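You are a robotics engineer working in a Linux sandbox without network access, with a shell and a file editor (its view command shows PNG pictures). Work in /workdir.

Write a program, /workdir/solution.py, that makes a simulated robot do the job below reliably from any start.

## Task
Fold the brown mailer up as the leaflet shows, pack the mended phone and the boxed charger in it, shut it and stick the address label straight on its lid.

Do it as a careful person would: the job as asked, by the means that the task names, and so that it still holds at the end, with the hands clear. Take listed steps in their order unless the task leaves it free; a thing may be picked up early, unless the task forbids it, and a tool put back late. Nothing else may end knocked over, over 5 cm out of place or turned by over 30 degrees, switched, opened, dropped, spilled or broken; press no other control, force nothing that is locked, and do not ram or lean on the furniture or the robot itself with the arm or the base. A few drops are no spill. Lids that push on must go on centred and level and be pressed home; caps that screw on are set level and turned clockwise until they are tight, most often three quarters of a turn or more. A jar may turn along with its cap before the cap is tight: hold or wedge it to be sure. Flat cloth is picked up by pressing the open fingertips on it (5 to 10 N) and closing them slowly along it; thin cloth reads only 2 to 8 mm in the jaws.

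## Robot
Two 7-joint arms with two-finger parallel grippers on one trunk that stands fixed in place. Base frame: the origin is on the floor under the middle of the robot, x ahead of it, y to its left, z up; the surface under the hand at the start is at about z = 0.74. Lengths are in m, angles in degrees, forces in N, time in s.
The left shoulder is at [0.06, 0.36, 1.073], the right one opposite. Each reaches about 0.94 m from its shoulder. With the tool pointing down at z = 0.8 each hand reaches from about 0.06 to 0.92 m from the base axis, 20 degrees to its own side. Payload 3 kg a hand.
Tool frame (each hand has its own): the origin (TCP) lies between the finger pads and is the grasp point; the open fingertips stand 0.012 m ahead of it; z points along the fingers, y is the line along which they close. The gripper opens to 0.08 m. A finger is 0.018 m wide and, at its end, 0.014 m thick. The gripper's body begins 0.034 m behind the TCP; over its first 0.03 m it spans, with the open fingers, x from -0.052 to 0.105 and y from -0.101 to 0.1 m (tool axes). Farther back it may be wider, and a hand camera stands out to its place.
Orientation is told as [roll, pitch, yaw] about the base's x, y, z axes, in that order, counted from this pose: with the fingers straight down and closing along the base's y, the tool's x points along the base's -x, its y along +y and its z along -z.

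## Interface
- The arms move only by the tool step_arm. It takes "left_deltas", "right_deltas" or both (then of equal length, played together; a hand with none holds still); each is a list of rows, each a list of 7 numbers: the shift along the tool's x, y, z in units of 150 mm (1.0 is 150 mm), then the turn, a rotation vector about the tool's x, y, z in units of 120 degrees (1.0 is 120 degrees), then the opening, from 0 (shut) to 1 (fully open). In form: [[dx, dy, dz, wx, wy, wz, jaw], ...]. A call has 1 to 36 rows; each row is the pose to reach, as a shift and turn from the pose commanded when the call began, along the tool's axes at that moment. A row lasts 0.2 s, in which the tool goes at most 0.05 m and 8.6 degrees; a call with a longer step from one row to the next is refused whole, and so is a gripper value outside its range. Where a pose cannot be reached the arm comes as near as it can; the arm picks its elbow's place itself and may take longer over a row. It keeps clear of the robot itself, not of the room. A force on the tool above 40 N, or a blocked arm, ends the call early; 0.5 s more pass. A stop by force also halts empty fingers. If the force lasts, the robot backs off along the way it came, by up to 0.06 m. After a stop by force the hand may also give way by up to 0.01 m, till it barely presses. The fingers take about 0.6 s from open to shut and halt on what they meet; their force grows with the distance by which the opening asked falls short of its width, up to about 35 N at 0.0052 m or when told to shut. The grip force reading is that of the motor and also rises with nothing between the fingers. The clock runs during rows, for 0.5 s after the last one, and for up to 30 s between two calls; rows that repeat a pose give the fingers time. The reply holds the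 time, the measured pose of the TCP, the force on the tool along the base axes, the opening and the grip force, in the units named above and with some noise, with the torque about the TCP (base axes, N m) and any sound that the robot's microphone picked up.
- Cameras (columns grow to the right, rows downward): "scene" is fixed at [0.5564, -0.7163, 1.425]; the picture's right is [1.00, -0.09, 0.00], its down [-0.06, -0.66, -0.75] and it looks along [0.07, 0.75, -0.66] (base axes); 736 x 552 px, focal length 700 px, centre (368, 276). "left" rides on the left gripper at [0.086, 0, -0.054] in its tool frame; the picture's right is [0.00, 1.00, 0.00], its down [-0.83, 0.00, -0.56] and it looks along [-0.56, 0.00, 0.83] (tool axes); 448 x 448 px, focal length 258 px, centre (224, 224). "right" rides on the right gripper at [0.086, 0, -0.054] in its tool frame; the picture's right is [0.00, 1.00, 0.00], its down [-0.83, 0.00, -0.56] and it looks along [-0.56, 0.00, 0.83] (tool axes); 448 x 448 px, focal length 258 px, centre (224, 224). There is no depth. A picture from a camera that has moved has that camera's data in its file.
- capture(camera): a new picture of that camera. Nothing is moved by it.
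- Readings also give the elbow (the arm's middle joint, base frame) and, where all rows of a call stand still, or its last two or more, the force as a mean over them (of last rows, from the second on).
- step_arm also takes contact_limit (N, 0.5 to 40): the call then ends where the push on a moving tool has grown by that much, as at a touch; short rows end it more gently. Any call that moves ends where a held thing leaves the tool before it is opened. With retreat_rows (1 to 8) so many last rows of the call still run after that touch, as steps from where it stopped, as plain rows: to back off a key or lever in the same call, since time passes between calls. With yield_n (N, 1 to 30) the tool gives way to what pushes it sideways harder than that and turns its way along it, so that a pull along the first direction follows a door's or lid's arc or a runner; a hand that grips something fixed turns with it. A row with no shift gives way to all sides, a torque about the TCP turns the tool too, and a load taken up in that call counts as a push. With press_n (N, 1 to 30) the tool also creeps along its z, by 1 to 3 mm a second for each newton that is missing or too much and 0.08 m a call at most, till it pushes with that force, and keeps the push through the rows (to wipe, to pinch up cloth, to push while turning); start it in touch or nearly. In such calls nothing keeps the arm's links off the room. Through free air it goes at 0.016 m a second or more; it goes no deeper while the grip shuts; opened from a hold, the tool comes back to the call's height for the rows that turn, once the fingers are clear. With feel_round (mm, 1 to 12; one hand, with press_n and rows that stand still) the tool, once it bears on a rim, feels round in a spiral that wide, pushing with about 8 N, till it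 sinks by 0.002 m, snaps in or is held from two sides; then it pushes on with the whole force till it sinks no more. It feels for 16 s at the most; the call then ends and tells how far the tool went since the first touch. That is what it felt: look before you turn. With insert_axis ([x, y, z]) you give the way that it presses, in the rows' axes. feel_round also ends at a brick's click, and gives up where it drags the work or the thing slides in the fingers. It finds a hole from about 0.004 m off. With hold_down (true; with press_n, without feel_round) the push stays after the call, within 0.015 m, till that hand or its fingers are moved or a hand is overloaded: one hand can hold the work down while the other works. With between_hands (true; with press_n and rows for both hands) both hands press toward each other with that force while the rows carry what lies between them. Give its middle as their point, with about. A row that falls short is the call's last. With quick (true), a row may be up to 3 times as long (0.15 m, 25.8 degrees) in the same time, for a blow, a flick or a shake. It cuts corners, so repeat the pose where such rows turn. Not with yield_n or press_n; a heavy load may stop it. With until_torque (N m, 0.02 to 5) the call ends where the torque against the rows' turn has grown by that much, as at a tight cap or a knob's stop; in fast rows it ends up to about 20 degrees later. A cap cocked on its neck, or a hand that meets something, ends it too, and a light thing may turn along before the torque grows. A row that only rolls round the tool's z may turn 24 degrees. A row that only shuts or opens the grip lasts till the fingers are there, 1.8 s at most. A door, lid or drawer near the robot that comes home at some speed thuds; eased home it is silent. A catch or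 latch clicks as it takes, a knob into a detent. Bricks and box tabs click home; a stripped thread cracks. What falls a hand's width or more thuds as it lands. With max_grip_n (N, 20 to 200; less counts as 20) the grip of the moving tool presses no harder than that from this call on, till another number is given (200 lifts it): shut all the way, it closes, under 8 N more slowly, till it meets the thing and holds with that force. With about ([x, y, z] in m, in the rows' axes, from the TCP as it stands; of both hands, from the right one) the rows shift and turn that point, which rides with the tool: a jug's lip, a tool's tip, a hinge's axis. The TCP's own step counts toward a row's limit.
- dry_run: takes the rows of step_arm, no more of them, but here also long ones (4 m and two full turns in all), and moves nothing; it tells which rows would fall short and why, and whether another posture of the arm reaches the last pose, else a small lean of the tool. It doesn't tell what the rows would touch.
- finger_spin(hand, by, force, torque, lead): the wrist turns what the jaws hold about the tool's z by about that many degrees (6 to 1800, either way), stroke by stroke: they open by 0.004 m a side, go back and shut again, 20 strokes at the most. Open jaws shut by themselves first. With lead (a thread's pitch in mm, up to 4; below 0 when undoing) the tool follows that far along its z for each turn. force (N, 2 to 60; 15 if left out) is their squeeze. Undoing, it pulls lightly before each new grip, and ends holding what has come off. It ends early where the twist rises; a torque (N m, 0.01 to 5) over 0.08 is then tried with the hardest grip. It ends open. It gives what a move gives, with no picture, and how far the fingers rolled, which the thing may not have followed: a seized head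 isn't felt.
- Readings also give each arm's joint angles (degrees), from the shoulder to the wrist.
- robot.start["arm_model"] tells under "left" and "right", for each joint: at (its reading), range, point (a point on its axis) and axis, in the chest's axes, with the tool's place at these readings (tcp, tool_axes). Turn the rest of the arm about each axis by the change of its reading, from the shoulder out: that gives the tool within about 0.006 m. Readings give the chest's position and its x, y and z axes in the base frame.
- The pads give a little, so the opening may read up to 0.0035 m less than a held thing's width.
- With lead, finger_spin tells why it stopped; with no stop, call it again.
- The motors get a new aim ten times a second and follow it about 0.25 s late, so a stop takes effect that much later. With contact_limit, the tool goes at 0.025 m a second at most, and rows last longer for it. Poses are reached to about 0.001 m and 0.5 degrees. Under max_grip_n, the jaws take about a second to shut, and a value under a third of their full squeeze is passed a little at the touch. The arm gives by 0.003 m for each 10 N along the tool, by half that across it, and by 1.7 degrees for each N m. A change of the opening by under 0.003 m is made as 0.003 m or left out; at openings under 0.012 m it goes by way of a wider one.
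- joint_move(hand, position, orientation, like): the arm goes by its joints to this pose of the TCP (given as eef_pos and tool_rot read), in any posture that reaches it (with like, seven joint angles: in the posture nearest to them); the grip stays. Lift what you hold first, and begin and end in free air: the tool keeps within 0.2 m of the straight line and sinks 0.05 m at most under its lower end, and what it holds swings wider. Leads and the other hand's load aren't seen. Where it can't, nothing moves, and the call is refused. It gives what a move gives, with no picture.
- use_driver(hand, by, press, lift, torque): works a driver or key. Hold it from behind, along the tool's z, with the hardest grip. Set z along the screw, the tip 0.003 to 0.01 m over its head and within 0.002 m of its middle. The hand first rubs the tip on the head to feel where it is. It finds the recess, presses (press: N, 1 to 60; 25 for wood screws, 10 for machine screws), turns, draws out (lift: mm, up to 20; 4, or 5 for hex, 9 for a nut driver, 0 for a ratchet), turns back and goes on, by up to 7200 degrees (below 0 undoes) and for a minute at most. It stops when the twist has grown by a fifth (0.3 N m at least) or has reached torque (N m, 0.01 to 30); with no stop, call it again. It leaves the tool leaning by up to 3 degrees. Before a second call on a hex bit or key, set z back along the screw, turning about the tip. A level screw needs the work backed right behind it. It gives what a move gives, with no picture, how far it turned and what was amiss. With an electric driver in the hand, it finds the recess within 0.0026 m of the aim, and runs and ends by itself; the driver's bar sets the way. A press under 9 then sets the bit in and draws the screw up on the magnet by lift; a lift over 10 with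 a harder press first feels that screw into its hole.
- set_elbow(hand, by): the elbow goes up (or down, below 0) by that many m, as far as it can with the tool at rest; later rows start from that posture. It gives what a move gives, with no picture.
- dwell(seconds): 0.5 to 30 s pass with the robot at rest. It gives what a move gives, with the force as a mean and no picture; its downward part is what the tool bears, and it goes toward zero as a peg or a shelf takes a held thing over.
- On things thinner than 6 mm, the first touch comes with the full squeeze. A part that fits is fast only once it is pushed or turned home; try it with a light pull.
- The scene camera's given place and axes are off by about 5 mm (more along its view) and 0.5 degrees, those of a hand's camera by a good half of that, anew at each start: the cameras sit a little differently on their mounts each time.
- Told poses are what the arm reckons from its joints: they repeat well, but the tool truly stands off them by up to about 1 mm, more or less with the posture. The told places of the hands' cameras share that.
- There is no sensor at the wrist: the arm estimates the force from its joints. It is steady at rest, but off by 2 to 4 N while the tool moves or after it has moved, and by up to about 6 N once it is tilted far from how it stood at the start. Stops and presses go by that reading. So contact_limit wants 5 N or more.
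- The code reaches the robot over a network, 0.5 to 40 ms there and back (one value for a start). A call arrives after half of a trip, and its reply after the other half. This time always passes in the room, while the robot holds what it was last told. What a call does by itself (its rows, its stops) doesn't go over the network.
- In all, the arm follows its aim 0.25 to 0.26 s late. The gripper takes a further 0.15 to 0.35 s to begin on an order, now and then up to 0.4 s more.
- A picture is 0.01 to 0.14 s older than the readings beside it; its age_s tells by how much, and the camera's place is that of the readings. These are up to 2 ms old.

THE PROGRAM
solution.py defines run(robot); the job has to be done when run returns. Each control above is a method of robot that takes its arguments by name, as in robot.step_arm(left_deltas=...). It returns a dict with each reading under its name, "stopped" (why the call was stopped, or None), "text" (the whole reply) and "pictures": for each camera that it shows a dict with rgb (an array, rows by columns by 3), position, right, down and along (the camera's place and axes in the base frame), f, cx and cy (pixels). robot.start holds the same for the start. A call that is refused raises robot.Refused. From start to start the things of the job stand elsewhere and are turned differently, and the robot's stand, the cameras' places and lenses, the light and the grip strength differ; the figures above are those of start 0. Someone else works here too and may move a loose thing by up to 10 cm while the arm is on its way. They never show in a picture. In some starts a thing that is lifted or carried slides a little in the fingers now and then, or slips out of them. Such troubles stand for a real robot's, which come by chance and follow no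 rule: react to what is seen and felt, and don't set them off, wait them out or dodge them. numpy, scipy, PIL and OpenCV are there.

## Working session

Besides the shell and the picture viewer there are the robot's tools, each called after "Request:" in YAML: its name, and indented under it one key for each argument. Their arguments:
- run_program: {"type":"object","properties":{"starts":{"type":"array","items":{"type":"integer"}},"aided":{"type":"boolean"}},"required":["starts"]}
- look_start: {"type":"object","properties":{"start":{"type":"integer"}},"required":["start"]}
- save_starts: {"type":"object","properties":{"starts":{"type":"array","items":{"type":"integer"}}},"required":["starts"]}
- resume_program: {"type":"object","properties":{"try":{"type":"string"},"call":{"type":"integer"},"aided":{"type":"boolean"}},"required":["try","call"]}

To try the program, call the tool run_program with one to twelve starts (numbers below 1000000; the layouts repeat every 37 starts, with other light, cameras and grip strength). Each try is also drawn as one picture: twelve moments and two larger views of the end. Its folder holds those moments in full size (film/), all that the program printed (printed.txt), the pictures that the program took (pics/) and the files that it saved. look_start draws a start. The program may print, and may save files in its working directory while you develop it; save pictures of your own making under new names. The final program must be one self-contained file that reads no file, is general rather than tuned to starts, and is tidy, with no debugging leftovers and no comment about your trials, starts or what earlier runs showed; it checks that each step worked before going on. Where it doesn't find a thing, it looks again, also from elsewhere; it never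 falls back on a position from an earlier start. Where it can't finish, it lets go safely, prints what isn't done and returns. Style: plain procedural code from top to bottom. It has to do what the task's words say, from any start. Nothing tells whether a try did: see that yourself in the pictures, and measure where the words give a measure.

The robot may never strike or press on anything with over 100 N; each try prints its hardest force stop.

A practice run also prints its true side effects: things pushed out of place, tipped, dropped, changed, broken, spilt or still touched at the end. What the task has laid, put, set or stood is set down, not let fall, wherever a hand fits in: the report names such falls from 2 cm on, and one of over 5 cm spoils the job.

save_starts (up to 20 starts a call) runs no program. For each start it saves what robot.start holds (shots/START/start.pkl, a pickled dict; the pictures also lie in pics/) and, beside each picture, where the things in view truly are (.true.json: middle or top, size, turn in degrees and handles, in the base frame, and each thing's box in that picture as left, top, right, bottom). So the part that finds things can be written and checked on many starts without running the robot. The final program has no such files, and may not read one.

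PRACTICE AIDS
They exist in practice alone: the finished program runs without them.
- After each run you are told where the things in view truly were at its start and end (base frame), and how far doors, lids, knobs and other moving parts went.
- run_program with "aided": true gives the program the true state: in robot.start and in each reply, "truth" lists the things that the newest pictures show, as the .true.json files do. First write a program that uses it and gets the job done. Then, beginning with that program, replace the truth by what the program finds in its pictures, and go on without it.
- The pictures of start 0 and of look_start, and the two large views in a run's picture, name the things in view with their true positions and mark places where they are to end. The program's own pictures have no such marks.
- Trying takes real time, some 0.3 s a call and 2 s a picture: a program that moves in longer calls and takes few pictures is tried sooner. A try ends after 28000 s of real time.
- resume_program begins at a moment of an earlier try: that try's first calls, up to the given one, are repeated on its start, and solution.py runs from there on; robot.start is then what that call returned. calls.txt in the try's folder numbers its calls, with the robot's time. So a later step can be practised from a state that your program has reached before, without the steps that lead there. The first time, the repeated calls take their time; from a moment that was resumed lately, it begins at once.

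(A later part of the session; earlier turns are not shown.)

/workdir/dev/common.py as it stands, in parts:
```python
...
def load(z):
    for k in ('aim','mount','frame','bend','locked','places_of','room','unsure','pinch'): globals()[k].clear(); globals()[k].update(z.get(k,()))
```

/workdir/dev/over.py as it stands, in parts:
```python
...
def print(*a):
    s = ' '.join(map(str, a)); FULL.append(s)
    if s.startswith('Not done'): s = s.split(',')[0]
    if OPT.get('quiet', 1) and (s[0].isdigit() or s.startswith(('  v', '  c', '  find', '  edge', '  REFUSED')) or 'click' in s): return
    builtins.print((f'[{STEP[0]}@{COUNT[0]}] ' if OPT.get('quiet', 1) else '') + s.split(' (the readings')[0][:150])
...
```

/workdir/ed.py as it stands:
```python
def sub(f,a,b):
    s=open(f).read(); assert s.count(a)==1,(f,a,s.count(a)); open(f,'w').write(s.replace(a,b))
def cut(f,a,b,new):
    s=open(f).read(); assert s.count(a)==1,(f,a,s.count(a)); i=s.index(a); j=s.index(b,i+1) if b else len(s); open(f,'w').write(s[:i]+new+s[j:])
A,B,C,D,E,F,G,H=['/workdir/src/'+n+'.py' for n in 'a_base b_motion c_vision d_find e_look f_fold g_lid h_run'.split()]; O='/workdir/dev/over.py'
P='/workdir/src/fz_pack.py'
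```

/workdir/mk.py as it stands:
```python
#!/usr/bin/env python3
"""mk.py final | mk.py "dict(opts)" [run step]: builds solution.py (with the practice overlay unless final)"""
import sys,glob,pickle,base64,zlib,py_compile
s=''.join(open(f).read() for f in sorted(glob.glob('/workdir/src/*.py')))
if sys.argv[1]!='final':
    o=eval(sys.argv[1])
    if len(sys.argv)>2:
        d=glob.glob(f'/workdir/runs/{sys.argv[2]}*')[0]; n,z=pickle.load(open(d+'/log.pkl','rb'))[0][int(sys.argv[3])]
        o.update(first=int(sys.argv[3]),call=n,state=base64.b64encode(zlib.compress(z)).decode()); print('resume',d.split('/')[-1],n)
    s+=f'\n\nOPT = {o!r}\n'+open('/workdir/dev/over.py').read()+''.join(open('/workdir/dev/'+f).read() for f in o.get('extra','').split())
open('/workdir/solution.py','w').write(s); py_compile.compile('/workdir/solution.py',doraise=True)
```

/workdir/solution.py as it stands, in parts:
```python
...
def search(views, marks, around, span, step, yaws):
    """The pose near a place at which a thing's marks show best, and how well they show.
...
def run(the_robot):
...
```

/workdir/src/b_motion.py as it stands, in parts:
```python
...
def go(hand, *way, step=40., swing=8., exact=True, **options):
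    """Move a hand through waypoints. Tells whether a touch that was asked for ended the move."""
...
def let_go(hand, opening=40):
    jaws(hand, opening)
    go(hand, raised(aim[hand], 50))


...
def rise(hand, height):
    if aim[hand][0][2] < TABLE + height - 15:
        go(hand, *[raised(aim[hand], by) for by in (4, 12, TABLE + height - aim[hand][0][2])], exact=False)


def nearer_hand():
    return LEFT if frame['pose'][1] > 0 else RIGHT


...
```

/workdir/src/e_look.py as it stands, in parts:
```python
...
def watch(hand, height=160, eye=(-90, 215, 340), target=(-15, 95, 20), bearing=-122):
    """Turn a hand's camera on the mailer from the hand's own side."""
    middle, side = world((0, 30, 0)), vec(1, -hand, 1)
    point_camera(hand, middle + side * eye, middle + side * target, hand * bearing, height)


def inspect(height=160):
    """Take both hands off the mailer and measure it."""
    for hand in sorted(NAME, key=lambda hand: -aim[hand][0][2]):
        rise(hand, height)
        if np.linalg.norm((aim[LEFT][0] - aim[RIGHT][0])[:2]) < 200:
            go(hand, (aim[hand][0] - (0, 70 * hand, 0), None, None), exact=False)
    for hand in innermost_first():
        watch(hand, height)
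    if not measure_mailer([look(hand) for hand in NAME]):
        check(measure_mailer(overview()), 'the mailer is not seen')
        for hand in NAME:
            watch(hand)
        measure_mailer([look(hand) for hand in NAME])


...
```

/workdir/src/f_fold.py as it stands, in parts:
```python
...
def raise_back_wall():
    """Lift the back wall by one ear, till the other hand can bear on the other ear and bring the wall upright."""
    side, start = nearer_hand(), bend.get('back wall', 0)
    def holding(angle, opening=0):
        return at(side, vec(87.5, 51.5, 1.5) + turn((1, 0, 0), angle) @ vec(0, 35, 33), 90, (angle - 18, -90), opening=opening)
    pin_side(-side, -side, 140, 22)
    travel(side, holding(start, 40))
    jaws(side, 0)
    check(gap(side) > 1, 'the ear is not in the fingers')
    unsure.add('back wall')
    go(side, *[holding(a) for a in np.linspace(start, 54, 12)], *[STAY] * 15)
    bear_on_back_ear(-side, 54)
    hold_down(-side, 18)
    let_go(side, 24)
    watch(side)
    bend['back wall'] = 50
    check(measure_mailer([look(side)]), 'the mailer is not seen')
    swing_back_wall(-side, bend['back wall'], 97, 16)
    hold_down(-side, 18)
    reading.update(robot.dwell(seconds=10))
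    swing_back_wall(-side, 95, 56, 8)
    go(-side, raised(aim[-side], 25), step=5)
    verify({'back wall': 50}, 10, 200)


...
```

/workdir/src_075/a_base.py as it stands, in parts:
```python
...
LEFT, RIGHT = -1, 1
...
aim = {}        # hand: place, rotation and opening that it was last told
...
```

```bash
cd /workdir; python3 - <<'E'
from ed import *
sub(B,'''def nearer_hand():''','''def draw_back(hand, height=160):
    """Lift a hand and, where the other is near, take it outward so that its arm has room to swing."""
    rise(hand, height)
    if np.linalg.norm((aim[LEFT][0] - aim[RIGHT][0])[:2]) < 220:
        go(hand, (aim[hand][0] - (0, 80 * hand, 0), None, None), exact=False)


def nearer_hand():''')
sub(E,'''        rise(hand, height)
        if np.linalg.norm((aim[LEFT][0] - aim[RIGHT][0])[:2]) < 200:
            go(hand, (aim[hand][0] - (0, 70 * hand, 0), None, None), exact=False)
''','''        draw_back(hand, height)
''')
sub(F,'''    let_go(side, 24)
    watch(side)
''','''    let_go(side, 24)
    draw_back(side)
    watch(side)
''')
E
python3 dev/t_swing.py 083 | head -12; ./mk.py "dict(strict=8,hush=1,extra='x_box.py')"
```

```text
380
(13, 13, 151, 12, 'r', 48, '083_start203', [-22, 2, 25, 2, 7, 12, -66], 2.3)
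(14, 14, 150, 12, 'r', 45, '083_start206', [-20, -2, 22, 2, 7, 10, -64], 2.3)
(16, 16, 118, 12, 'l', 45, '083_start204', [-16, 2, 21, -8, 41, 10, -95], 2.9)
(18, 18, 156, 15, 'l', 27, '083_start204', [-21, -1, 23, 4, 6, 10, -71], 2.4)
(19, 19, 150, 15, 'l', 27, '083_start206', [-19, -3, 21, 2, 5, 11, -66], 2.3)
Counter({(12, 'r'): 2, (15, 'l'): 2, (12, 'l'): 1})
[643.10588473  12.76747059 757.30249427] [0.6429, 0.0135, 0.7576] [ 0.   -0.39 -0.92] [0.1, -22.7, -89.9]
```

Request:
run_program:
  starts: [219,80,44,96]

```text
start 219: the program ran to its end; ended at 1253 s after 672 calls; force stops 0; side effects: none; picture: runs/086_start219/film.png
truly, at the start (base frame, m): brown mailer middle [0.583, 0.034, 0.741], turned -90.0 degrees; mended phone middle [0.657, 0.289, 0.748], turned -148.0 degrees; brown mailer inside top [0.587, 0.034, 0.743], turned -90.0 degrees; boxed charger middle [0.833, 0.226, 0.749], turned 32.0 degrees; address label middle [0.734, -0.276, 0.815], turned -120.0 degrees; brown mailer left inner wall middle [0.582, 0.218, 0.741], turned to 0.0 degrees (shut 90.0, open 0.0); display module middle [0.61, 0.42, 0.754], turned 90.0 degrees; brown mailer right inner wall middle [0.583, -0.15, 0.741], turned to -0.0 degrees (shut 90.0, open 0.0); label feeder middle [0.774, -0.298, 0.777], turned -120.0 degrees; brown mailer left wall top middle [0.582, 0.186, 0.741], turned to 0.0 degrees (shut 90.0, open 0.0); brown mailer right wall top middle [0.583, -0.119, 0.741], turned to -0.0 degrees (shut 90.0, open 0.0); brown mailer left front ear middle [0.503, 0.144, 0.741], turned to -0.0 degrees (shut 90.0, open 0.0); brown mailer left outer wall middle [0.582, 0.154, 0.741], turned to -0.0 degrees (shut 90.0, open 0.0);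 brown mailer right outer wall middle [0.583, -0.086, 0.741], turned to -0.0 degrees (shut 90.0, open 0.0); earpiece middle [0.685, 0.42, 0.754], turned -90.0 degrees; brown mailer right back ear middle [0.662, -0.076, 0.741], turned to 0.0 degrees (shut 90.0, open 0.0)
truly, at the end (base frame, m): address label middle [0.652, 0.046, 0.799], turned -90.0 degrees; brown mailer left wall top middle [0.653, 0.156, 0.8], turned to 86.8 degrees (shut 90.0, open 0.0); brown mailer right wall top middle [0.653, -0.019, 0.8], turned to 84.7 degrees (shut 90.0, open 0.0); brown mailer left lid wing middle [0.654, 0.146, 0.776], turned to 95.6 degrees (shut 90.0, open 0.0); brown mailer right lid wing middle [0.654, -0.009, 0.776], turned to 96.5 degrees (shut 90.0, open 0.0); brown mailer left outer wall middle [0.653, 0.159, 0.771], turned to 89.5 degrees (shut 90.0, open 0.0); brown mailer right outer wall middle [0.653, -0.023, 0.771], turned to 89.5 degrees (shut 90.0, open 0.0); brown mailer left inner wall middle [0.653, 0.152, 0.772], turned to 92.5 degrees (shut 90.0, open 0.0); brown mailer right inner wall middle [0.653, -0.016, 0.772], turned to 94.5 degrees (shut 90.0, open 0.0); brown mailer lid middle [0.653, 0.068, 0.797], turned to 91.5 degrees (shut 90.0, open 0.0); brown mailer front wall middle [0.601, 0.068, 0.77], turned to 89.3 degrees (shut 90.0, open 0.0); brown mailer tuck flap middle [0.604, 0.068, 0.769], turned to 88.0 degrees (shut 90.0, open 0.0); brown mailer back wall middle [0.704, 0.069, 0.771], turned to 91.2 degrees (shut 90.0, open 0.0); display module middle [0.61, 0.42, 0.754], turned 90.0 degrees; label feeder middle [0.774, -0.298, 0.777], turned -120.0 degrees; keypad middle [0.765, 0.42, 0.756], turned -90.0 degrees
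truly, parts that move: brown mailer left inner wall turns from 90 (shut) to 0 (open) degrees: 0 at the start, 0 to 154.6 on the way, 92.5 at the end; brown mailer right inner wall turns from 90 (shut) to 0 (open) degrees: -0 at the start, -0 to 154.7 on the way, 94.5 at the end; brown mailer left wall top turns from 90 (shut) to 0 (open) degrees: 0 at the start, 0 to 90.2 on the way, 86.8 at the end; brown mailer right wall top turns from 90 (shut) to 0 (open) degrees: -0 at the start, -0 to 89.4 on the way, 84.7 at the end; brown mailer left front ear turns from 90 (shut) to 0 (open) degrees: -0 at the start, -78.8 to 172 on the way, 89.4 at the end; brown mailer left outer wall turns from 90 (shut) to 0 (open) degrees: -0 at the start, -0.2 to 90.6 on the way, 89.5 at the end; brown mailer right outer wall turns from 90 (shut) to 0 (open) degrees: -0 at the start, -0.3 to 90.6 on the way, 89.5 at the end; brown mailer right back ear turns from 90 (shut) to 0 (open) degrees: 0 at the start, 0 to 172 on the way, 89.5 at the end
[24@672] The mailer is folded, packed, shut and labelled.
[24@672] real 1267 s

start 80: the program ran to its end; ended at 1302 s after 676 calls; force stops 0; side effects: none; picture: runs/086_start80/film.png
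truly, at the start (base frame, m): brown mailer middle [0.663, -0.154, 0.741], turned -21.0 degrees; mended phone middle [0.591, 0.156, 0.748], turned -174.0 degrees; brown mailer inside top [0.664, -0.151, 0.743], turned -21.0 degrees; boxed charger middle [0.694, 0.2, 0.749], turned 155.0 degrees; address label middle [0.57, -0.37, 0.815], turned -98.0 degrees; label feeder middle [0.615, -0.376, 0.777], turned -98.0 degrees; brown mailer front wall middle [0.634, -0.229, 0.741], turned to 0.0 degrees (shut 90.0, open 0.0); brown mailer left front ear middle [0.532, -0.188, 0.741], turned to -0.0 degrees (shut 90.0, open 0.0); brown mailer right front ear middle [0.736, -0.268, 0.741], turned to -0.0 degrees (shut 90.0, open 0.0); brown mailer left outer wall middle [0.551, -0.111, 0.741], turned to -0.0 degrees (shut 90.0, open 0.0); brown mailer left wall top middle [0.521, -0.099, 0.741], turned to -0.0 degrees (shut 90.0, open 0.0); display module middle [0.56, 0.32, 0.754], turned 90.0 degrees; brown mailer left lid wing middle [0.627, 0.031, 0.741], turned to 0.0 degrees (shut 90.0, open 0.0); brown mailer right outer wall middle [0.775, -0.198, 0.741], turned to -0.0 degrees (shut 90.0, open 0.0); brown mailer left inner wall middle [0.492, -0.087, 0.741], turned to -0.0 degrees (shut 90.0, open 0.0); earpiece middle [0.635, 0.32, 0.754], turned -90.0 degrees
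truly, at the end (base frame, m): address label middle [0.591, -0.016, 0.799], turned -105.0 degrees; brown mailer right wall top middle [0.573, -0.079, 0.8], turned to 84.7 degrees (shut 90.0, open 0.0); brown mailer left wall top middle [0.625, 0.089, 0.8], turned to 86.0 degrees (shut 90.0, open 0.0); brown mailer left lid wing middle [0.623, 0.079, 0.776], turned to 95.3 degrees (shut 90.0, open 0.0); brown mailer right lid wing middle [0.577, -0.07, 0.776], turned to 95.8 degrees (shut 90.0, open 0.0); brown mailer right outer wall middle [0.572, -0.082, 0.771], turned to 89.5 degrees (shut 90.0, open 0.0); brown mailer left inner wall middle [0.623, 0.085, 0.772], turned to 93.3 degrees (shut 90.0, open 0.0); brown mailer left outer wall middle [0.626, 0.092, 0.771], turned to 89.5 degrees (shut 90.0, open 0.0); brown mailer right inner wall middle [0.574, -0.075, 0.772], turned to 94.5 degrees (shut 90.0, open 0.0); brown mailer lid middle [0.599, 0.005, 0.797], turned to 91.5 degrees (shut 90.0, open 0.0); brown mailer front wall middle [0.549, 0.02, 0.77], turned to 89.3 degrees (shut 90.0, open 0.0); brown mailer tuck flap middle [0.552, 0.019, 0.769], turned to 88.1 degrees (shut 90.0, open 0.0); brown mailer back wall middle [0.648, -0.01, 0.771], turned to 91.2 degrees (shut 90.0, open 0.0); display module middle [0.56, 0.32, 0.754], turned 90.0 degrees; label feeder middle [0.614, -0.376, 0.777], turned -98.0 degrees; keypad middle [0.715, 0.32, 0.756], turned -90.0 degrees
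truly, parts that move: brown mailer front wall turns from 90 (shut) to 0 (open) degrees: 0 at the start, 0 to 163 on the way, 89.3 at the end; brown mailer left front ear turns from 90 (shut) to 0 (open) degrees: -0 at the start, -77.9 to 172 on the way, 89.4 at the end; brown mailer right front ear turns from 90 (shut) to 0 (open) degrees: -0 at the start, -77.9 to 172 on the way, 89.5 at the end; brown mailer left outer wall turns from 90 (shut) to 0 (open) degrees: -0 at the start, -0.2 to 90.5 on the way, 89.5 at the end; brown mailer left wall top turns from 90 (shut) to 0 (open) degrees: -0 at the start, -0 to 89.4 on the way, 86 at the end; brown mailer left lid wing turns from 90 (shut) to 0 (open) degrees: 0 at the start, 0 to 172 on the way, 95.3 at the end; brown mailer right outer wall turns from 90 (shut) to 0 (open) degrees: -0 at the start, -0.3 to 90.5 on the way, 89.5 at the end; brown mailer left inner wall turns from 90 (shut) to 0 (open) degrees: -0 at the start, -0 to 154.6 on the way, 93.3 at the end
[19@514] Could not pack the charger: the charger is not in the fingers
[24@676] The mailer is folded, packed, shut and labelled.
[24@676] real 1316 s

start 44: the program ran to its end; ended at 1256 s after 684 calls; force stops 1, the hardest at 40 N; side effects: none; picture: runs/086_start44/film.png
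truly, at the start (base frame, m): brown mailer middle [0.705, 0.112, 0.741], turned 114.0 degrees; mended phone middle [0.573, 0.376, 0.748], turned 95.0 degrees; brown mailer inside top [0.701, 0.111, 0.743], turned 114.0 degrees; boxed charger middle [0.523, 0.278, 0.749], turned 163.0 degrees; address label middle [0.763, -0.244, 0.815], turned -61.0 degrees; display module middle [0.56, 0.47, 0.754], turned 90.0 degrees; earpiece middle [0.635, 0.47, 0.754], turned -90.0 degrees; brown mailer right inner wall middle [0.63, 0.28, 0.741], turned to 0.0 degrees (shut 90.0, open 0.0); brown mailer tuck flap middle [0.49, 0.017, 0.741], turned to -0.0 degrees (shut 90.0, open 0.0); keypad middle [0.715, 0.47, 0.756], turned -90.0 degrees; parts rest middle [0.66, 0.515, 0.746], turned -90.0 degrees; brown mailer right wall top middle [0.643, 0.252, 0.741], turned to 0.0 degrees (shut 90.0, open 0.0); main board middle [0.58, 0.565, 0.754], turned -90.0 degrees; brown mailer left lid wing middle [0.6, -0.044, 0.741], turned to 0.0 degrees (shut 90.0, open 0.0); brown mailer lid middle [0.559, 0.048, 0.741], turned to -0.0 degrees (shut 90.0, open 0.0); brown mailer right outer wall middle [0.656, 0.222, 0.741], turned to -0.0 degrees (shut 90.0, open 0.0)
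truly, at the end (base frame, m): address label middle [0.599, 0.058, 0.799], turned -92.0 degrees; brown mailer right wall top middle [0.598, -0.008, 0.8], turned to 84.7 degrees (shut 90.0, open 0.0); brown mailer left wall top middle [0.606, 0.168, 0.8], turned to 86.4 degrees (shut 90.0, open 0.0); brown mailer right lid wing middle [0.6, 0.003, 0.776], turned to 96.2 degrees (shut 90.0, open 0.0); brown mailer left lid wing middle [0.607, 0.157, 0.776], turned to 95.8 degrees (shut 90.0, open 0.0); brown mailer right outer wall middle [0.598, -0.011, 0.771], turned to 89.5 degrees (shut 90.0, open 0.0); brown mailer right inner wall middle [0.599, -0.004, 0.772], turned to 94.6 degrees (shut 90.0, open 0.0); brown mailer left outer wall middle [0.606, 0.171, 0.771], turned to 89.5 degrees (shut 90.0, open 0.0); brown mailer left inner wall middle [0.606, 0.164, 0.772], turned to 92.9 degrees (shut 90.0, open 0.0); brown mailer lid middle [0.603, 0.08, 0.797], turned to 91.5 degrees (shut 90.0, open 0.0); brown mailer front wall middle [0.55, 0.082, 0.77], turned to 89.3 degrees (shut 90.0, open 0.0); brown mailer tuck flap middle [0.553, 0.082, 0.769], turned to 88.1 degrees (shut 90.0, open 0.0); brown mailer back wall middle [0.653, 0.078, 0.771], turned to 91.2 degrees (shut 90.0, open 0.0); label feeder middle [0.803, -0.222, 0.777], turned -61.0 degrees; display module middle [0.56, 0.47, 0.754], turned 90.0 degrees; keypad middle [0.715, 0.47, 0.756], turned -90.0 degrees
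truly, parts that move: brown mailer right inner wall turns from 90 (shut) to 0 (open) degrees: 0 at the start, 0 to 154.5 on the way, 94.6 at the end; brown mailer tuck flap turns from 90 (shut) to 0 (open) degrees: -0 at the start, -0.8 to 125.4 on the way, 88.1 at the end; brown mailer right wall top turns from 90 (shut) to 0 (open) degrees: 0 at the start, 0 to 89.6 on the way, 84.7 at the end; brown mailer left lid wing turns from 90 (shut) to 0 (open) degrees: 0 at the start, -0.1 to 172 on the way, 95.8 at the end; brown mailer lid turns from 90 (shut) to 0 (open) degrees: -0 at the start, -104 to 91.5 on the way, 91.5 at the end; brown mailer right outer wall turns from 90 (shut) to 0 (open) degrees: -0 at the start, -0.3 to 90.6 on the way, 89.5 at the end; brown mailer right back ear turns from 90 (shut) to 0 (open) degrees: 0 at the start, 0 to 172 on the way, 89.4 at the end; brown mailer right front ear turns from 90 (shut) to 0 (open) degrees: -0 at the start, -78.8 to 172 on the way, 89.4 at the end
[5@135]   STOP@135 l tcp[-34,50,18] F[1,-0,3] q[-39,74,60,106,-63,38,-42]
[5@135]   STOP@135 r tcp[29,-120,13] F[0,-0,1] q[-12,66,60,110,-74,55,-4]
[5@138] Could not lift the front wall: stopped in row 8 (left hand): the force on the tool passed its limit at 40 N
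[24@684] The mailer is folded, packed, shut and labelled.
[24@684] real 1266 s

start 96: the program ran to its end; ended at 1272 s after 682 calls; force stops 1, the hardest at 40 N; side effects: none; picture: runs/086_start96/film.png
truly, at the start (base frame, m): brown mailer middle [0.613, -0.18, 0.741], turned -72.0 degrees; mended phone middle [0.529, 0.141, 0.748], turned -110.0 degrees; brown mailer inside top [0.617, -0.179, 0.743], turned -72.0 degrees; boxed charger middle [0.673, 0.165, 0.749], turned 78.0 degrees; address label middle [0.497, -0.459, 0.815], turned -59.0 degrees; label feeder middle [0.535, -0.436, 0.777], turned -59.0 degrees; keypad middle [0.665, 0.27, 0.756], turned -90.0 degrees; earpiece middle [0.585, 0.27, 0.754], turned -90.0 degrees; brown mailer right front ear middle [0.573, -0.309, 0.741], turned to -0.0 degrees (shut 90.0, open 0.0); brown mailer left inner wall middle [0.555, -0.005, 0.741], turned to -0.0 degrees (shut 90.0, open 0.0); brown mailer right outer wall middle [0.651, -0.294, 0.741], turned to -0.0 degrees (shut 90.0, open 0.0); brown mailer right wall top middle [0.661, -0.324, 0.741], turned to -0.0 degrees (shut 90.0, open 0.0); brown mailer right inner wall middle [0.671, -0.354, 0.741], turned to -0.0 degrees (shut 90.0, open 0.0); display module middle [0.51, 0.27, 0.754], turned 90.0 degrees; brown mailer left wall top middle [0.565, -0.035, 0.741], turned to -0.0 degrees (shut 90.0, open 0.0); brown mailer left back ear middle [0.653, -0.051, 0.741], turned to 0.0 degrees (shut 90.0, open 0.0)
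truly, at the end (base frame, m): address label middle [0.608, -0.062, 0.799], turned -85.0 degrees; brown mailer right wall top middle [0.616, -0.128, 0.8], turned to 85.0 degrees (shut 90.0, open 0.0); brown mailer left wall top middle [0.601, 0.047, 0.8], turned to 86.0 degrees (shut 90.0, open 0.0); brown mailer right lid wing middle [0.617, -0.117, 0.776], turned to 95.7 degrees (shut 90.0, open 0.0); brown mailer left lid wing middle [0.603, 0.037, 0.776], turned to 95.4 degrees (shut 90.0, open 0.0); brown mailer right outer wall middle [0.617, -0.131, 0.771], turned to 89.5 degrees (shut 90.0, open 0.0); brown mailer right inner wall middle [0.616, -0.124, 0.772], turned to 94.2 degrees (shut 90.0, open 0.0); brown mailer left outer wall middle [0.601, 0.05, 0.771], turned to 89.5 degrees (shut 90.0, open 0.0); brown mailer left inner wall middle [0.602, 0.043, 0.772], turned to 93.2 degrees (shut 90.0, open 0.0); brown mailer lid middle [0.609, -0.04, 0.797], turned to 91.5 degrees (shut 90.0, open 0.0); brown mailer front wall middle [0.557, -0.045, 0.77], turned to 89.3 degrees (shut 90.0, open 0.0); brown mailer tuck flap middle [0.56, -0.045, 0.769], turned to 88.1 degrees (shut 90.0, open 0.0); brown mailer back wall middle [0.66, -0.036, 0.771], turned to 91.2 degrees (shut 90.0, open 0.0); keypad middle [0.665, 0.27, 0.756], turned -90.0 degrees; display module middle [0.51, 0.27, 0.754], turned 90.0 degrees; parts rest middle [0.61, 0.315, 0.746], turned -90.0 degrees
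truly, parts that move: brown mailer right front ear turns from 90 (shut) to 0 (open) degrees: -0 at the start, -78.4 to 172 on the way, 89.4 at the end; brown mailer left inner wall turns from 90 (shut) to 0 (open) degrees: -0 at the start, -0.1 to 154.7 on the way, 93.2 at the end; brown mailer right outer wall turns from 90 (shut) to 0 (open) degrees: -0 at the start, -0.2 to 90.6 on the way, 89.5 at the end; brown mailer right wall top turns from 90 (shut) to 0 (open) degrees: -0 at the start, -0 to 89.4 on the way, 85 at the end; brown mailer right inner wall turns from 90 (shut) to 0 (open) degrees: -0 at the start, -0 to 154.9 on the way, 94.2 at the end; brown mailer left wall top turns from 90 (shut) to 0 (open) degrees: -0 at the start, -0 to 89.4 on the way, 86 at the end; brown mailer left back ear turns from 90 (shut) to 0 (open) degrees: 0 at the start, 0 to 172 on the way, 89.4 at the end; brown mailer front wall turns from 90 (shut) to 0 (open) degrees: 0 at the start, 0 to 163 on the way, 89.3 at the end
[6@154]   STOP@154 l tcp[-42,123,17] F[-1,1,1] q[-10,69,45,83,-37,35,-48]
[6@154]   STOP@154 r tcp[30,-18,38] F[1,-2,8] q[-28,65,62,110,-72,57,-25]
[6@157] Could not fold the front wall: stopped in row 15 (left hand): the force on the tool passed its limit at 40 N
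[24@682] The mailer is folded, packed, shut and labelled.
[24@682] real 1286 s
```

```bash
cd /workdir; python3 dev/t_swing.py 086 | cut -c1-140 | head -14; python3 - <<'E'
import ast,re
import subprocess; subprocess.run(['./mk.py','final'])
s=open('solution.py').read(); t=ast.parse(s)
names=[n.name for n in t.body if isinstance(n,ast.FunctionDef)]+[x.id for n in t.body if isinstance(n,ast.Assign) for g in n.targets for x in ast.walk(g) if isinstance(x,ast.Name)]
print('unused',[n for n in names if len(re.findall(r'\b'+n+r'\b',s))<2])
print('lines',s.count('\n'),'longest',max(map(len,s.split('\n'))))
print([l.strip() for l in s.split('\n') if re.search(r'open\(|pickle|truth|print\(|start \d|trial',l)])
E
cp solution.py final_087.py
```

```text
515
(11, 11, 162, 12, 'r', 46, '086_start80', [-18, 1, 21, 0, 4, 12, -83], 3.4)
(12, 12, 114, 12, 'l', 46, '086_start96', [-5, -7, 14, -11, 44, 13, -86], 2.8)
(12, 12, 151, 12, 'r', 61, '086_start219', [-18, -8, 18, 4, 4, 8, -63], 2.3)
(19, 19, 111, 15, 'r', 27, '086_start44', [0, -27, 2, -14, 50, -4, -82], 2.6)
(20, 20, 120, 15, 'l', 27, '086_start80', [-20, -8, 21, 7, 10, 6, -47], 1.9)
(20, 20, 153, 15, 'l', 27, '086_start96', [-18, -3, 20, 2, 5, 10, -69], 2.3)
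(21, 21, 113, 15, 'r', 28, '086_start219', [-2, -5, 11, -15, 34, 19, -81], 2.6)
(23, 52, 176, 9, 'l', 18, '086_start219', [-102, 19, 118, -14, -23, 75, 117], 4.4)
Counter({(12, 'r'): 3, (15, 'r'): 1, (12, 'l'): 1})
[641.52800556   2.85893956 755.67510064] [0.6411, 0.0027, 0.7563] [ 0.03 -0.38 -0.93] [0.0, -22.2, -85.9]
unused ['run']
lines 1574 longest 151
["print(f'The {NAME[hand]} hand did not come clear: {trouble}')", "print(f'Could not {what}: {trouble}')", "print('Not done:', ', '.join(what for what, *_ in steps[index:]))", "print('The mailer is folded, packed, shut and labelled.')"]
```

```bash
cd /workdir; python3 - <<'E'
import pickle,numpy as np
S,L,C=pickle.load(open('runs/086_start219/log.pkl','rb')); n=S[9][0]
for k,kind,r in C:
    if n+15<=k<=n+19: print(k,kind,np.round(np.array(r['left_eef_pos'])*1000),np.round(np.array(r['right_eef_pos'])*1000),round(np.hypot(*(np.array(r['left_eef_pos'])-r['right_eef_pos'])[:2])*1000))
E
```

```text
221 step_arm [691. 158. 802.] [712. -61. 812.] 220
222 step_arm [691. 159. 852.] [712. -61. 812.] 221
223 step_arm [691. 158. 903.] [712. -62. 812.] 221
224 joint_move [ 642.  209. 1031.] [712. -62. 812.] 280
225 step_arm [ 642.  209. 1032.] [712. -62. 812.] 280
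```

```bash
cd /workdir; python3 - <<'E'
from ed import *
sub(B,"[:2]) < 220:","[:2]) < 250:")
E
./mk.py final; cp solution.py final_087.py; diff final_085.py final_087.py
```

```text
248a249,255
> def draw_back(hand, height=160):
>     """Lift a hand and, where the other is near, take it outward so that its arm has room to swing."""
>     rise(hand, height)
>     if np.linalg.norm((aim[LEFT][0] - aim[RIGHT][0])[:2]) < 250:
>         go(hand, (aim[hand][0] - (0, 80 * hand, 0), None, None), exact=False)
> 
> 
742,744c749
<         rise(hand, height)
<         if np.linalg.norm((aim[LEFT][0] - aim[RIGHT][0])[:2]) < 200:
<             go(hand, (aim[hand][0] - (0, 70 * hand, 0), None, None), exact=False)
---
>         draw_back(hand, height)
1080a1086
>     draw_back(side)
```

Request:
run_program:
  starts: [224,225,226,227,228,229,230,231,232,233,234,256]

```text
start 224: the program ran to its end; ended at 1249 s after 669 calls; force stops 0; side effects: none; picture: runs/087_start224/film.png
truly, at the start (base frame, m): brown mailer middle [0.515, -0.114, 0.741], turned -87.0 degrees; mended phone middle [0.464, 0.164, 0.748], turned -140.0 degrees; brown mailer inside top [0.519, -0.114, 0.743], turned -87.0 degrees; boxed charger middle [0.675, 0.099, 0.749], turned -34.0 degrees; address label middle [0.684, -0.37, 0.815], turned -94.0 degrees; brown mailer right inner wall middle [0.524, -0.297, 0.741], turned to -0.0 degrees (shut 90.0, open 0.0); brown mailer right wall top middle [0.522, -0.266, 0.741], turned to -0.0 degrees (shut 90.0, open 0.0); brown mailer right outer wall middle [0.521, -0.234, 0.741], turned to -0.0 degrees (shut 90.0, open 0.0); brown mailer right back ear middle [0.599, -0.22, 0.741], turned to 0.0 degrees (shut 90.0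, open 0.0); brown mailer right front ear middle [0.441, -0.227, 0.741], turned to -0.0 degrees (shut 90.0, open 0.0); label feeder middle [0.729, -0.374, 0.777], turned -94.0 degrees; brown mailer right lid wing middle [0.68, -0.207, 0.741], turned to 0.0 degrees (shut 90.0, open 0.0); brown mailer back wall middle [0.596, -0.11, 0.741], turned to -0.0 degrees (shut 90.0, open 0.0); brown mailer front wall middle [0.435, -0.118, 0.741], turned to 0.0 degrees (shut 90.0, open 0.0); brown mailer left inner wall middle [0.507, 0.07, 0.741], turned to -0.0 degrees (shut 90.0, open 0.0); brown mailer lid middle [0.675, -0.106, 0.741], turned to -0.0 degrees (shut 90.0, open 0.0)
truly, at the end (base frame, m): address label middle [0.504, -0.045, 0.799], turned -88.0 degrees; brown mailer right wall top middle [0.508, -0.111, 0.8], turned to 85.6 degrees (shut 90.0, open 0.0); brown mailer left wall top middle [0.504, 0.064, 0.8], turned to 85.9 degrees (shut 90.0, open 0.0); brown mailer right lid wing middle [0.509, -0.101, 0.776], turned to 96.5 degrees (shut 90.0, open 0.0); brown mailer left lid wing middle [0.506, 0.054, 0.776], turned to 96.4 degrees (shut 90.0, open 0.0); brown mailer right outer wall middle [0.508, -0.115, 0.771], turned to 89.5 degrees (shut 90.0, open 0.0); brown mailer right inner wall middle [0.508, -0.107, 0.772], turned to 93.7 degrees (shut 90.0, open 0.0); brown mailer left outer wall middle [0.504, 0.067, 0.771], turned to 89.5 degrees (shut 90.0, open 0.0); brown mailer left inner wall middle [0.504, 0.06, 0.772], turned to 93.3 degrees (shut 90.0, open 0.0); brown mailer lid middle [0.507, -0.024, 0.797], turned to 91.5 degrees (shut 90.0, open 0.0); brown mailer front wall middle [0.454, -0.025, 0.77], turned to 89.3 degrees (shut 90.0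, open 0.0); brown mailer tuck flap middle [0.457, -0.025, 0.769], turned to 88.1 degrees (shut 90.0, open 0.0); brown mailer back wall middle [0.557, -0.022, 0.771], turned to 91.2 degrees (shut 90.0, open 0.0); display module middle [0.46, 0.37, 0.754], turned 90.0 degrees; keypad middle [0.615, 0.37, 0.756], turned -90.0 degrees; label feeder middle [0.729, -0.374, 0.777], turned -94.0 degrees
truly, parts that move: brown mailer right inner wall turns from 90 (shut) to 0 (open) degrees: -0 at the start, -0 to 154.9 on the way, 93.7 at the end; brown mailer right wall top turns from 90 (shut) to 0 (open) degrees: -0 at the start, -0 to 90 on the way, 85.6 at the end; brown mailer right outer wall turns from 90 (shut) to 0 (open) degrees: -0 at the start, -0.3 to 90.6 on the way, 89.5 at the end; brown mailer right back ear turns from 90 (shut) to 0 (open) degrees: 0 at the start, 0 to 172 on the way, 89.5 at the end; brown mailer right front ear turns from 90 (shut) to 0 (open) degrees: -0 at the start, -78.8 to 172 on the way, 89.4 at the end; brown mailer right lid wing turns from 90 (shut) to 0 (open) degrees: 0 at the start, -3.7 to 172 on the way, 96.5 at the end; brown mailer back wall turns from 90 (shut) to 0 (open) degrees: -0 at the start, -0.1 to 92.8 on the way, 91.2 at the end; brown mailer front wall turns from 90 (shut) to 0 (open) degrees: 0 at the start, 0 to 163.3 on the way, 89.3 at the end
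Could not make room: stopped in row 12 (left hand): the held thing left the tool; the commanded pose is now the measured one
The mailer is folded, packed, shut and labelled.

start 225: the program ran to its end; ended at 1205 s after 656 calls; force stops 0; side effects: none; picture: runs/087_start225/film.png
truly, at the start (base frame, m): brown mailer middle [0.493, -0.096, 0.741], turned -59.0 degrees; mended phone middle [0.536, 0.194, 0.748], turned -104.0 degrees; brown mailer inside top [0.496, -0.093, 0.743], turned -59.0 degrees; boxed charger middle [0.756, 0.147, 0.749], turned 36.0 degrees; address label middle [0.648, -0.375, 0.815], turned -91.0 degrees; brown mailer right inner wall middle [0.588, -0.253, 0.741], turned to -0.0 degrees (shut 90.0, open 0.0); brown mailer right wall top middle [0.572, -0.226, 0.741], turned to -0.0 degrees (shut 90.0, open 0.0); brown mailer right outer wall middle [0.555, -0.198, 0.741], turned to -0.0 degrees (shut 90.0, open 0.0); brown mailer right front ear middle [0.482, -0.231, 0.741], turned to -0.0 degrees (shut 90.0, open 0.0); label feeder middle [0.693, -0.376, 0.777], turned -91.0 degrees; brown mailer right back ear middle [0.618, -0.148, 0.741], turned to 0.0 degrees (shut 90.0, open 0.0); earpiece middle [0.535, 0.32, 0.754], turned -90.0 degrees; keypad middle [0.615, 0.32, 0.756], turned -90.0 degrees; brown mailer front wall middle [0.424, -0.137, 0.741], turned to 0.0 degrees (shut 90.0, open 0.0); display module middle [0.46, 0.32, 0.754], turned 90.0 degrees; brown mailer left lid wing middle [0.577, 0.073, 0.741], turned to 0.0 degrees (shut 90.0, open 0.0)
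truly, at the end (base frame, m): address label middle [0.498, -0.045, 0.799], turned -88.0 degrees; brown mailer right wall top middle [0.503, -0.112, 0.8], turned to 84.7 degrees (shut 90.0, open 0.0); brown mailer left wall top middle [0.498, 0.064, 0.8], turned to 85.7 degrees (shut 90.0, open 0.0); brown mailer right lid wing middle [0.504, -0.101, 0.776], turned to 96.0 degrees (shut 90.0, open 0.0); brown mailer left lid wing middle [0.499, 0.053, 0.776], turned to 95.6 degrees (shut 90.0, open 0.0); brown mailer right outer wall middle [0.503, -0.115, 0.771], turned to 89.5 degrees (shut 90.0, open 0.0); brown mailer right inner wall middle [0.503, -0.108, 0.772], turned to 94.5 degrees (shut 90.0, open 0.0); brown mailer left outer wall middle [0.498, 0.067, 0.771], turned to 89.5 degrees (shut 90.0, open 0.0); brown mailer left inner wall middle [0.498, 0.06, 0.772], turned to 93.5 degrees (shut 90.0, open 0.0); brown mailer lid middle [0.501, -0.024, 0.797], turned to 91.5 degrees (shut 90.0, open 0.0); brown mailer front wall middle [0.449, -0.026, 0.77], turned to 89.3 degrees (shut 90.0, open 0.0); brown mailer tuck flap middle [0.452, -0.026, 0.769], turned to 88.0 degrees (shut 90.0, open 0.0); brown mailer back wall middle [0.551, -0.023, 0.771], turned to 91.2 degrees (shut 90.0, open 0.0); display module middle [0.46, 0.32, 0.754], turned 90.0 degrees; earpiece middle [0.535, 0.32, 0.754], turned -90.0 degrees; keypad middle [0.615, 0.32, 0.756], turned -90.0 degrees
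truly, parts that move: brown mailer right inner wall turns from 90 (shut) to 0 (open) degrees: -0 at the start, -0 to 154.9 on the way, 94.5 at the end; brown mailer right wall top turns from 90 (shut) to 0 (open) degrees: -0 at the start, -0 to 89.1 on the way, 84.7 at the end; brown mailer right outer wall turns from 90 (shut) to 0 (open) degrees: -0 at the start, -0.3 to 90.7 on the way, 89.5 at the end; brown mailer right front ear turns from 90 (shut) to 0 (open) degrees: -0 at the start, -77.1 to 172 on the way, 89.4 at the end; brown mailer right back ear turns from 90 (shut) to 0 (open) degrees: 0 at the start, 0 to 172 on the way, 89.5 at the end; brown mailer front wall turns from 90 (shut) to 0 (open) degrees: 0 at the start, 0 to 162.7 on the way, 89.3 at the end; brown mailer left lid wing turns from 90 (shut) to 0 (open) degrees: 0 at the start, 0 to 172 on the way, 95.6 at the end; brown mailer back wall turns from 90 (shut) to 0 (open) degrees: -0 at the start, -0.1 to 92.8 on the way, 91.2 at the end
Could not pack the phone: stopped in row 1 (left hand): the held thing left the tool; the commanded pose is now the measured one
The mailer is folded, packed, shut and labelled.

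start 226: the program ran to its end; ended at 1271 s after 706 calls; force stops 2, the hardest at 40 N; side effects: none; picture: runs/087_start226/film.png
truly, at the start (base frame, m): brown mailer middle [0.479, 0.057, 0.741], turned -85.0 degrees; mended phone middle [0.52, 0.332, 0.748], turned 98.0 degrees; brown mailer inside top [0.483, 0.057, 0.743], turned -85.0 degrees; boxed charger middle [0.719, 0.254, 0.749], turned -60.0 degrees; address label middle [0.66, -0.253, 0.815], turned -70.0 degrees; label feeder middle [0.702, -0.238, 0.777], turned -70.0 degrees; brown mailer left inner wall middle [0.464, 0.24, 0.741], turned to -0.0 degrees (shut 90.0, open 0.0); brown mailer left wall top middle [0.466, 0.209, 0.741], turned to -0.0 degrees (shut 90.0, open 0.0); brown mailer left outer wall middle [0.469, 0.177, 0.741], turned to -0.0 degrees (shut 90.0, open 0.0); display module middle [0.46, 0.47, 0.754], turned 90.0 degrees; brown mailer left front ear middle [0.391, 0.16, 0.741], turned to -0.0 degrees (shut 90.0, open 0.0); brown mailer left back ear middle [0.548, 0.173, 0.741], turned to 0.0 degrees (shut 90.0, open 0.0); earpiece middle [0.535, 0.47, 0.754], turned -90.0 degrees; brown mailer right lid wing middle [0.646, -0.03, 0.741], turned to 0.0 degrees (shut 90.0, open 0.0); brown mailer right back ear middle [0.567, -0.046, 0.741], turned to 0.0 degrees (shut 90.0, open 0.0); brown mailer right inner wall middle [0.494, -0.126, 0.741], turned to -0.0 degrees (shut 90.0, open 0.0)
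truly, at the end (base frame, m): address label middle [0.501, 0.047, 0.799], turned -95.0 degrees; brown mailer left wall top middle [0.511, 0.155, 0.8], turned to 85.4 degrees (shut 90.0, open 0.0); brown mailer right wall top middle [0.493, -0.02, 0.8], turned to 84.1 degrees (shut 90.0, open 0.0); brown mailer left lid wing middle [0.511, 0.145, 0.776], turned to 95.8 degrees (shut 90.0, open 0.0); brown mailer right lid wing middle [0.495, -0.009, 0.776], turned to 96.2 degrees (shut 90.0, open 0.0); brown mailer left outer wall middle [0.511, 0.158, 0.771], turned to 89.5 degrees (shut 90.0, open 0.0); brown mailer left inner wall middle [0.511, 0.151, 0.772], turned to 93.9 degrees (shut 90.0, open 0.0); brown mailer right outer wall middle [0.492, -0.023, 0.771], turned to 89.5 degrees (shut 90.0, open 0.0); brown mailer right inner wall middle [0.493, -0.016, 0.772], turned to 95.1 degrees (shut 90.0, open 0.0); brown mailer lid middle [0.502, 0.068, 0.797], turned to 91.5 degrees (shut 90.0, open 0.0); brown mailer front wall middle [0.45, 0.073, 0.77], turned to 89.3 degrees (shut 90.0, open 0.0); brown mailer tuck flap middle [0.453, 0.073, 0.769], turned to 88.1 degrees (shut 90.0, open 0.0); brown mailer back wall middle [0.553, 0.062, 0.771], turned to 91.2 degrees (shut 90.0, open 0.0); label feeder middle [0.702, -0.238, 0.777], turned -70.0 degrees; display module middle [0.46, 0.47, 0.754], turned 90.0 degrees; keypad middle [0.615, 0.47, 0.756], turned -90.0 degrees
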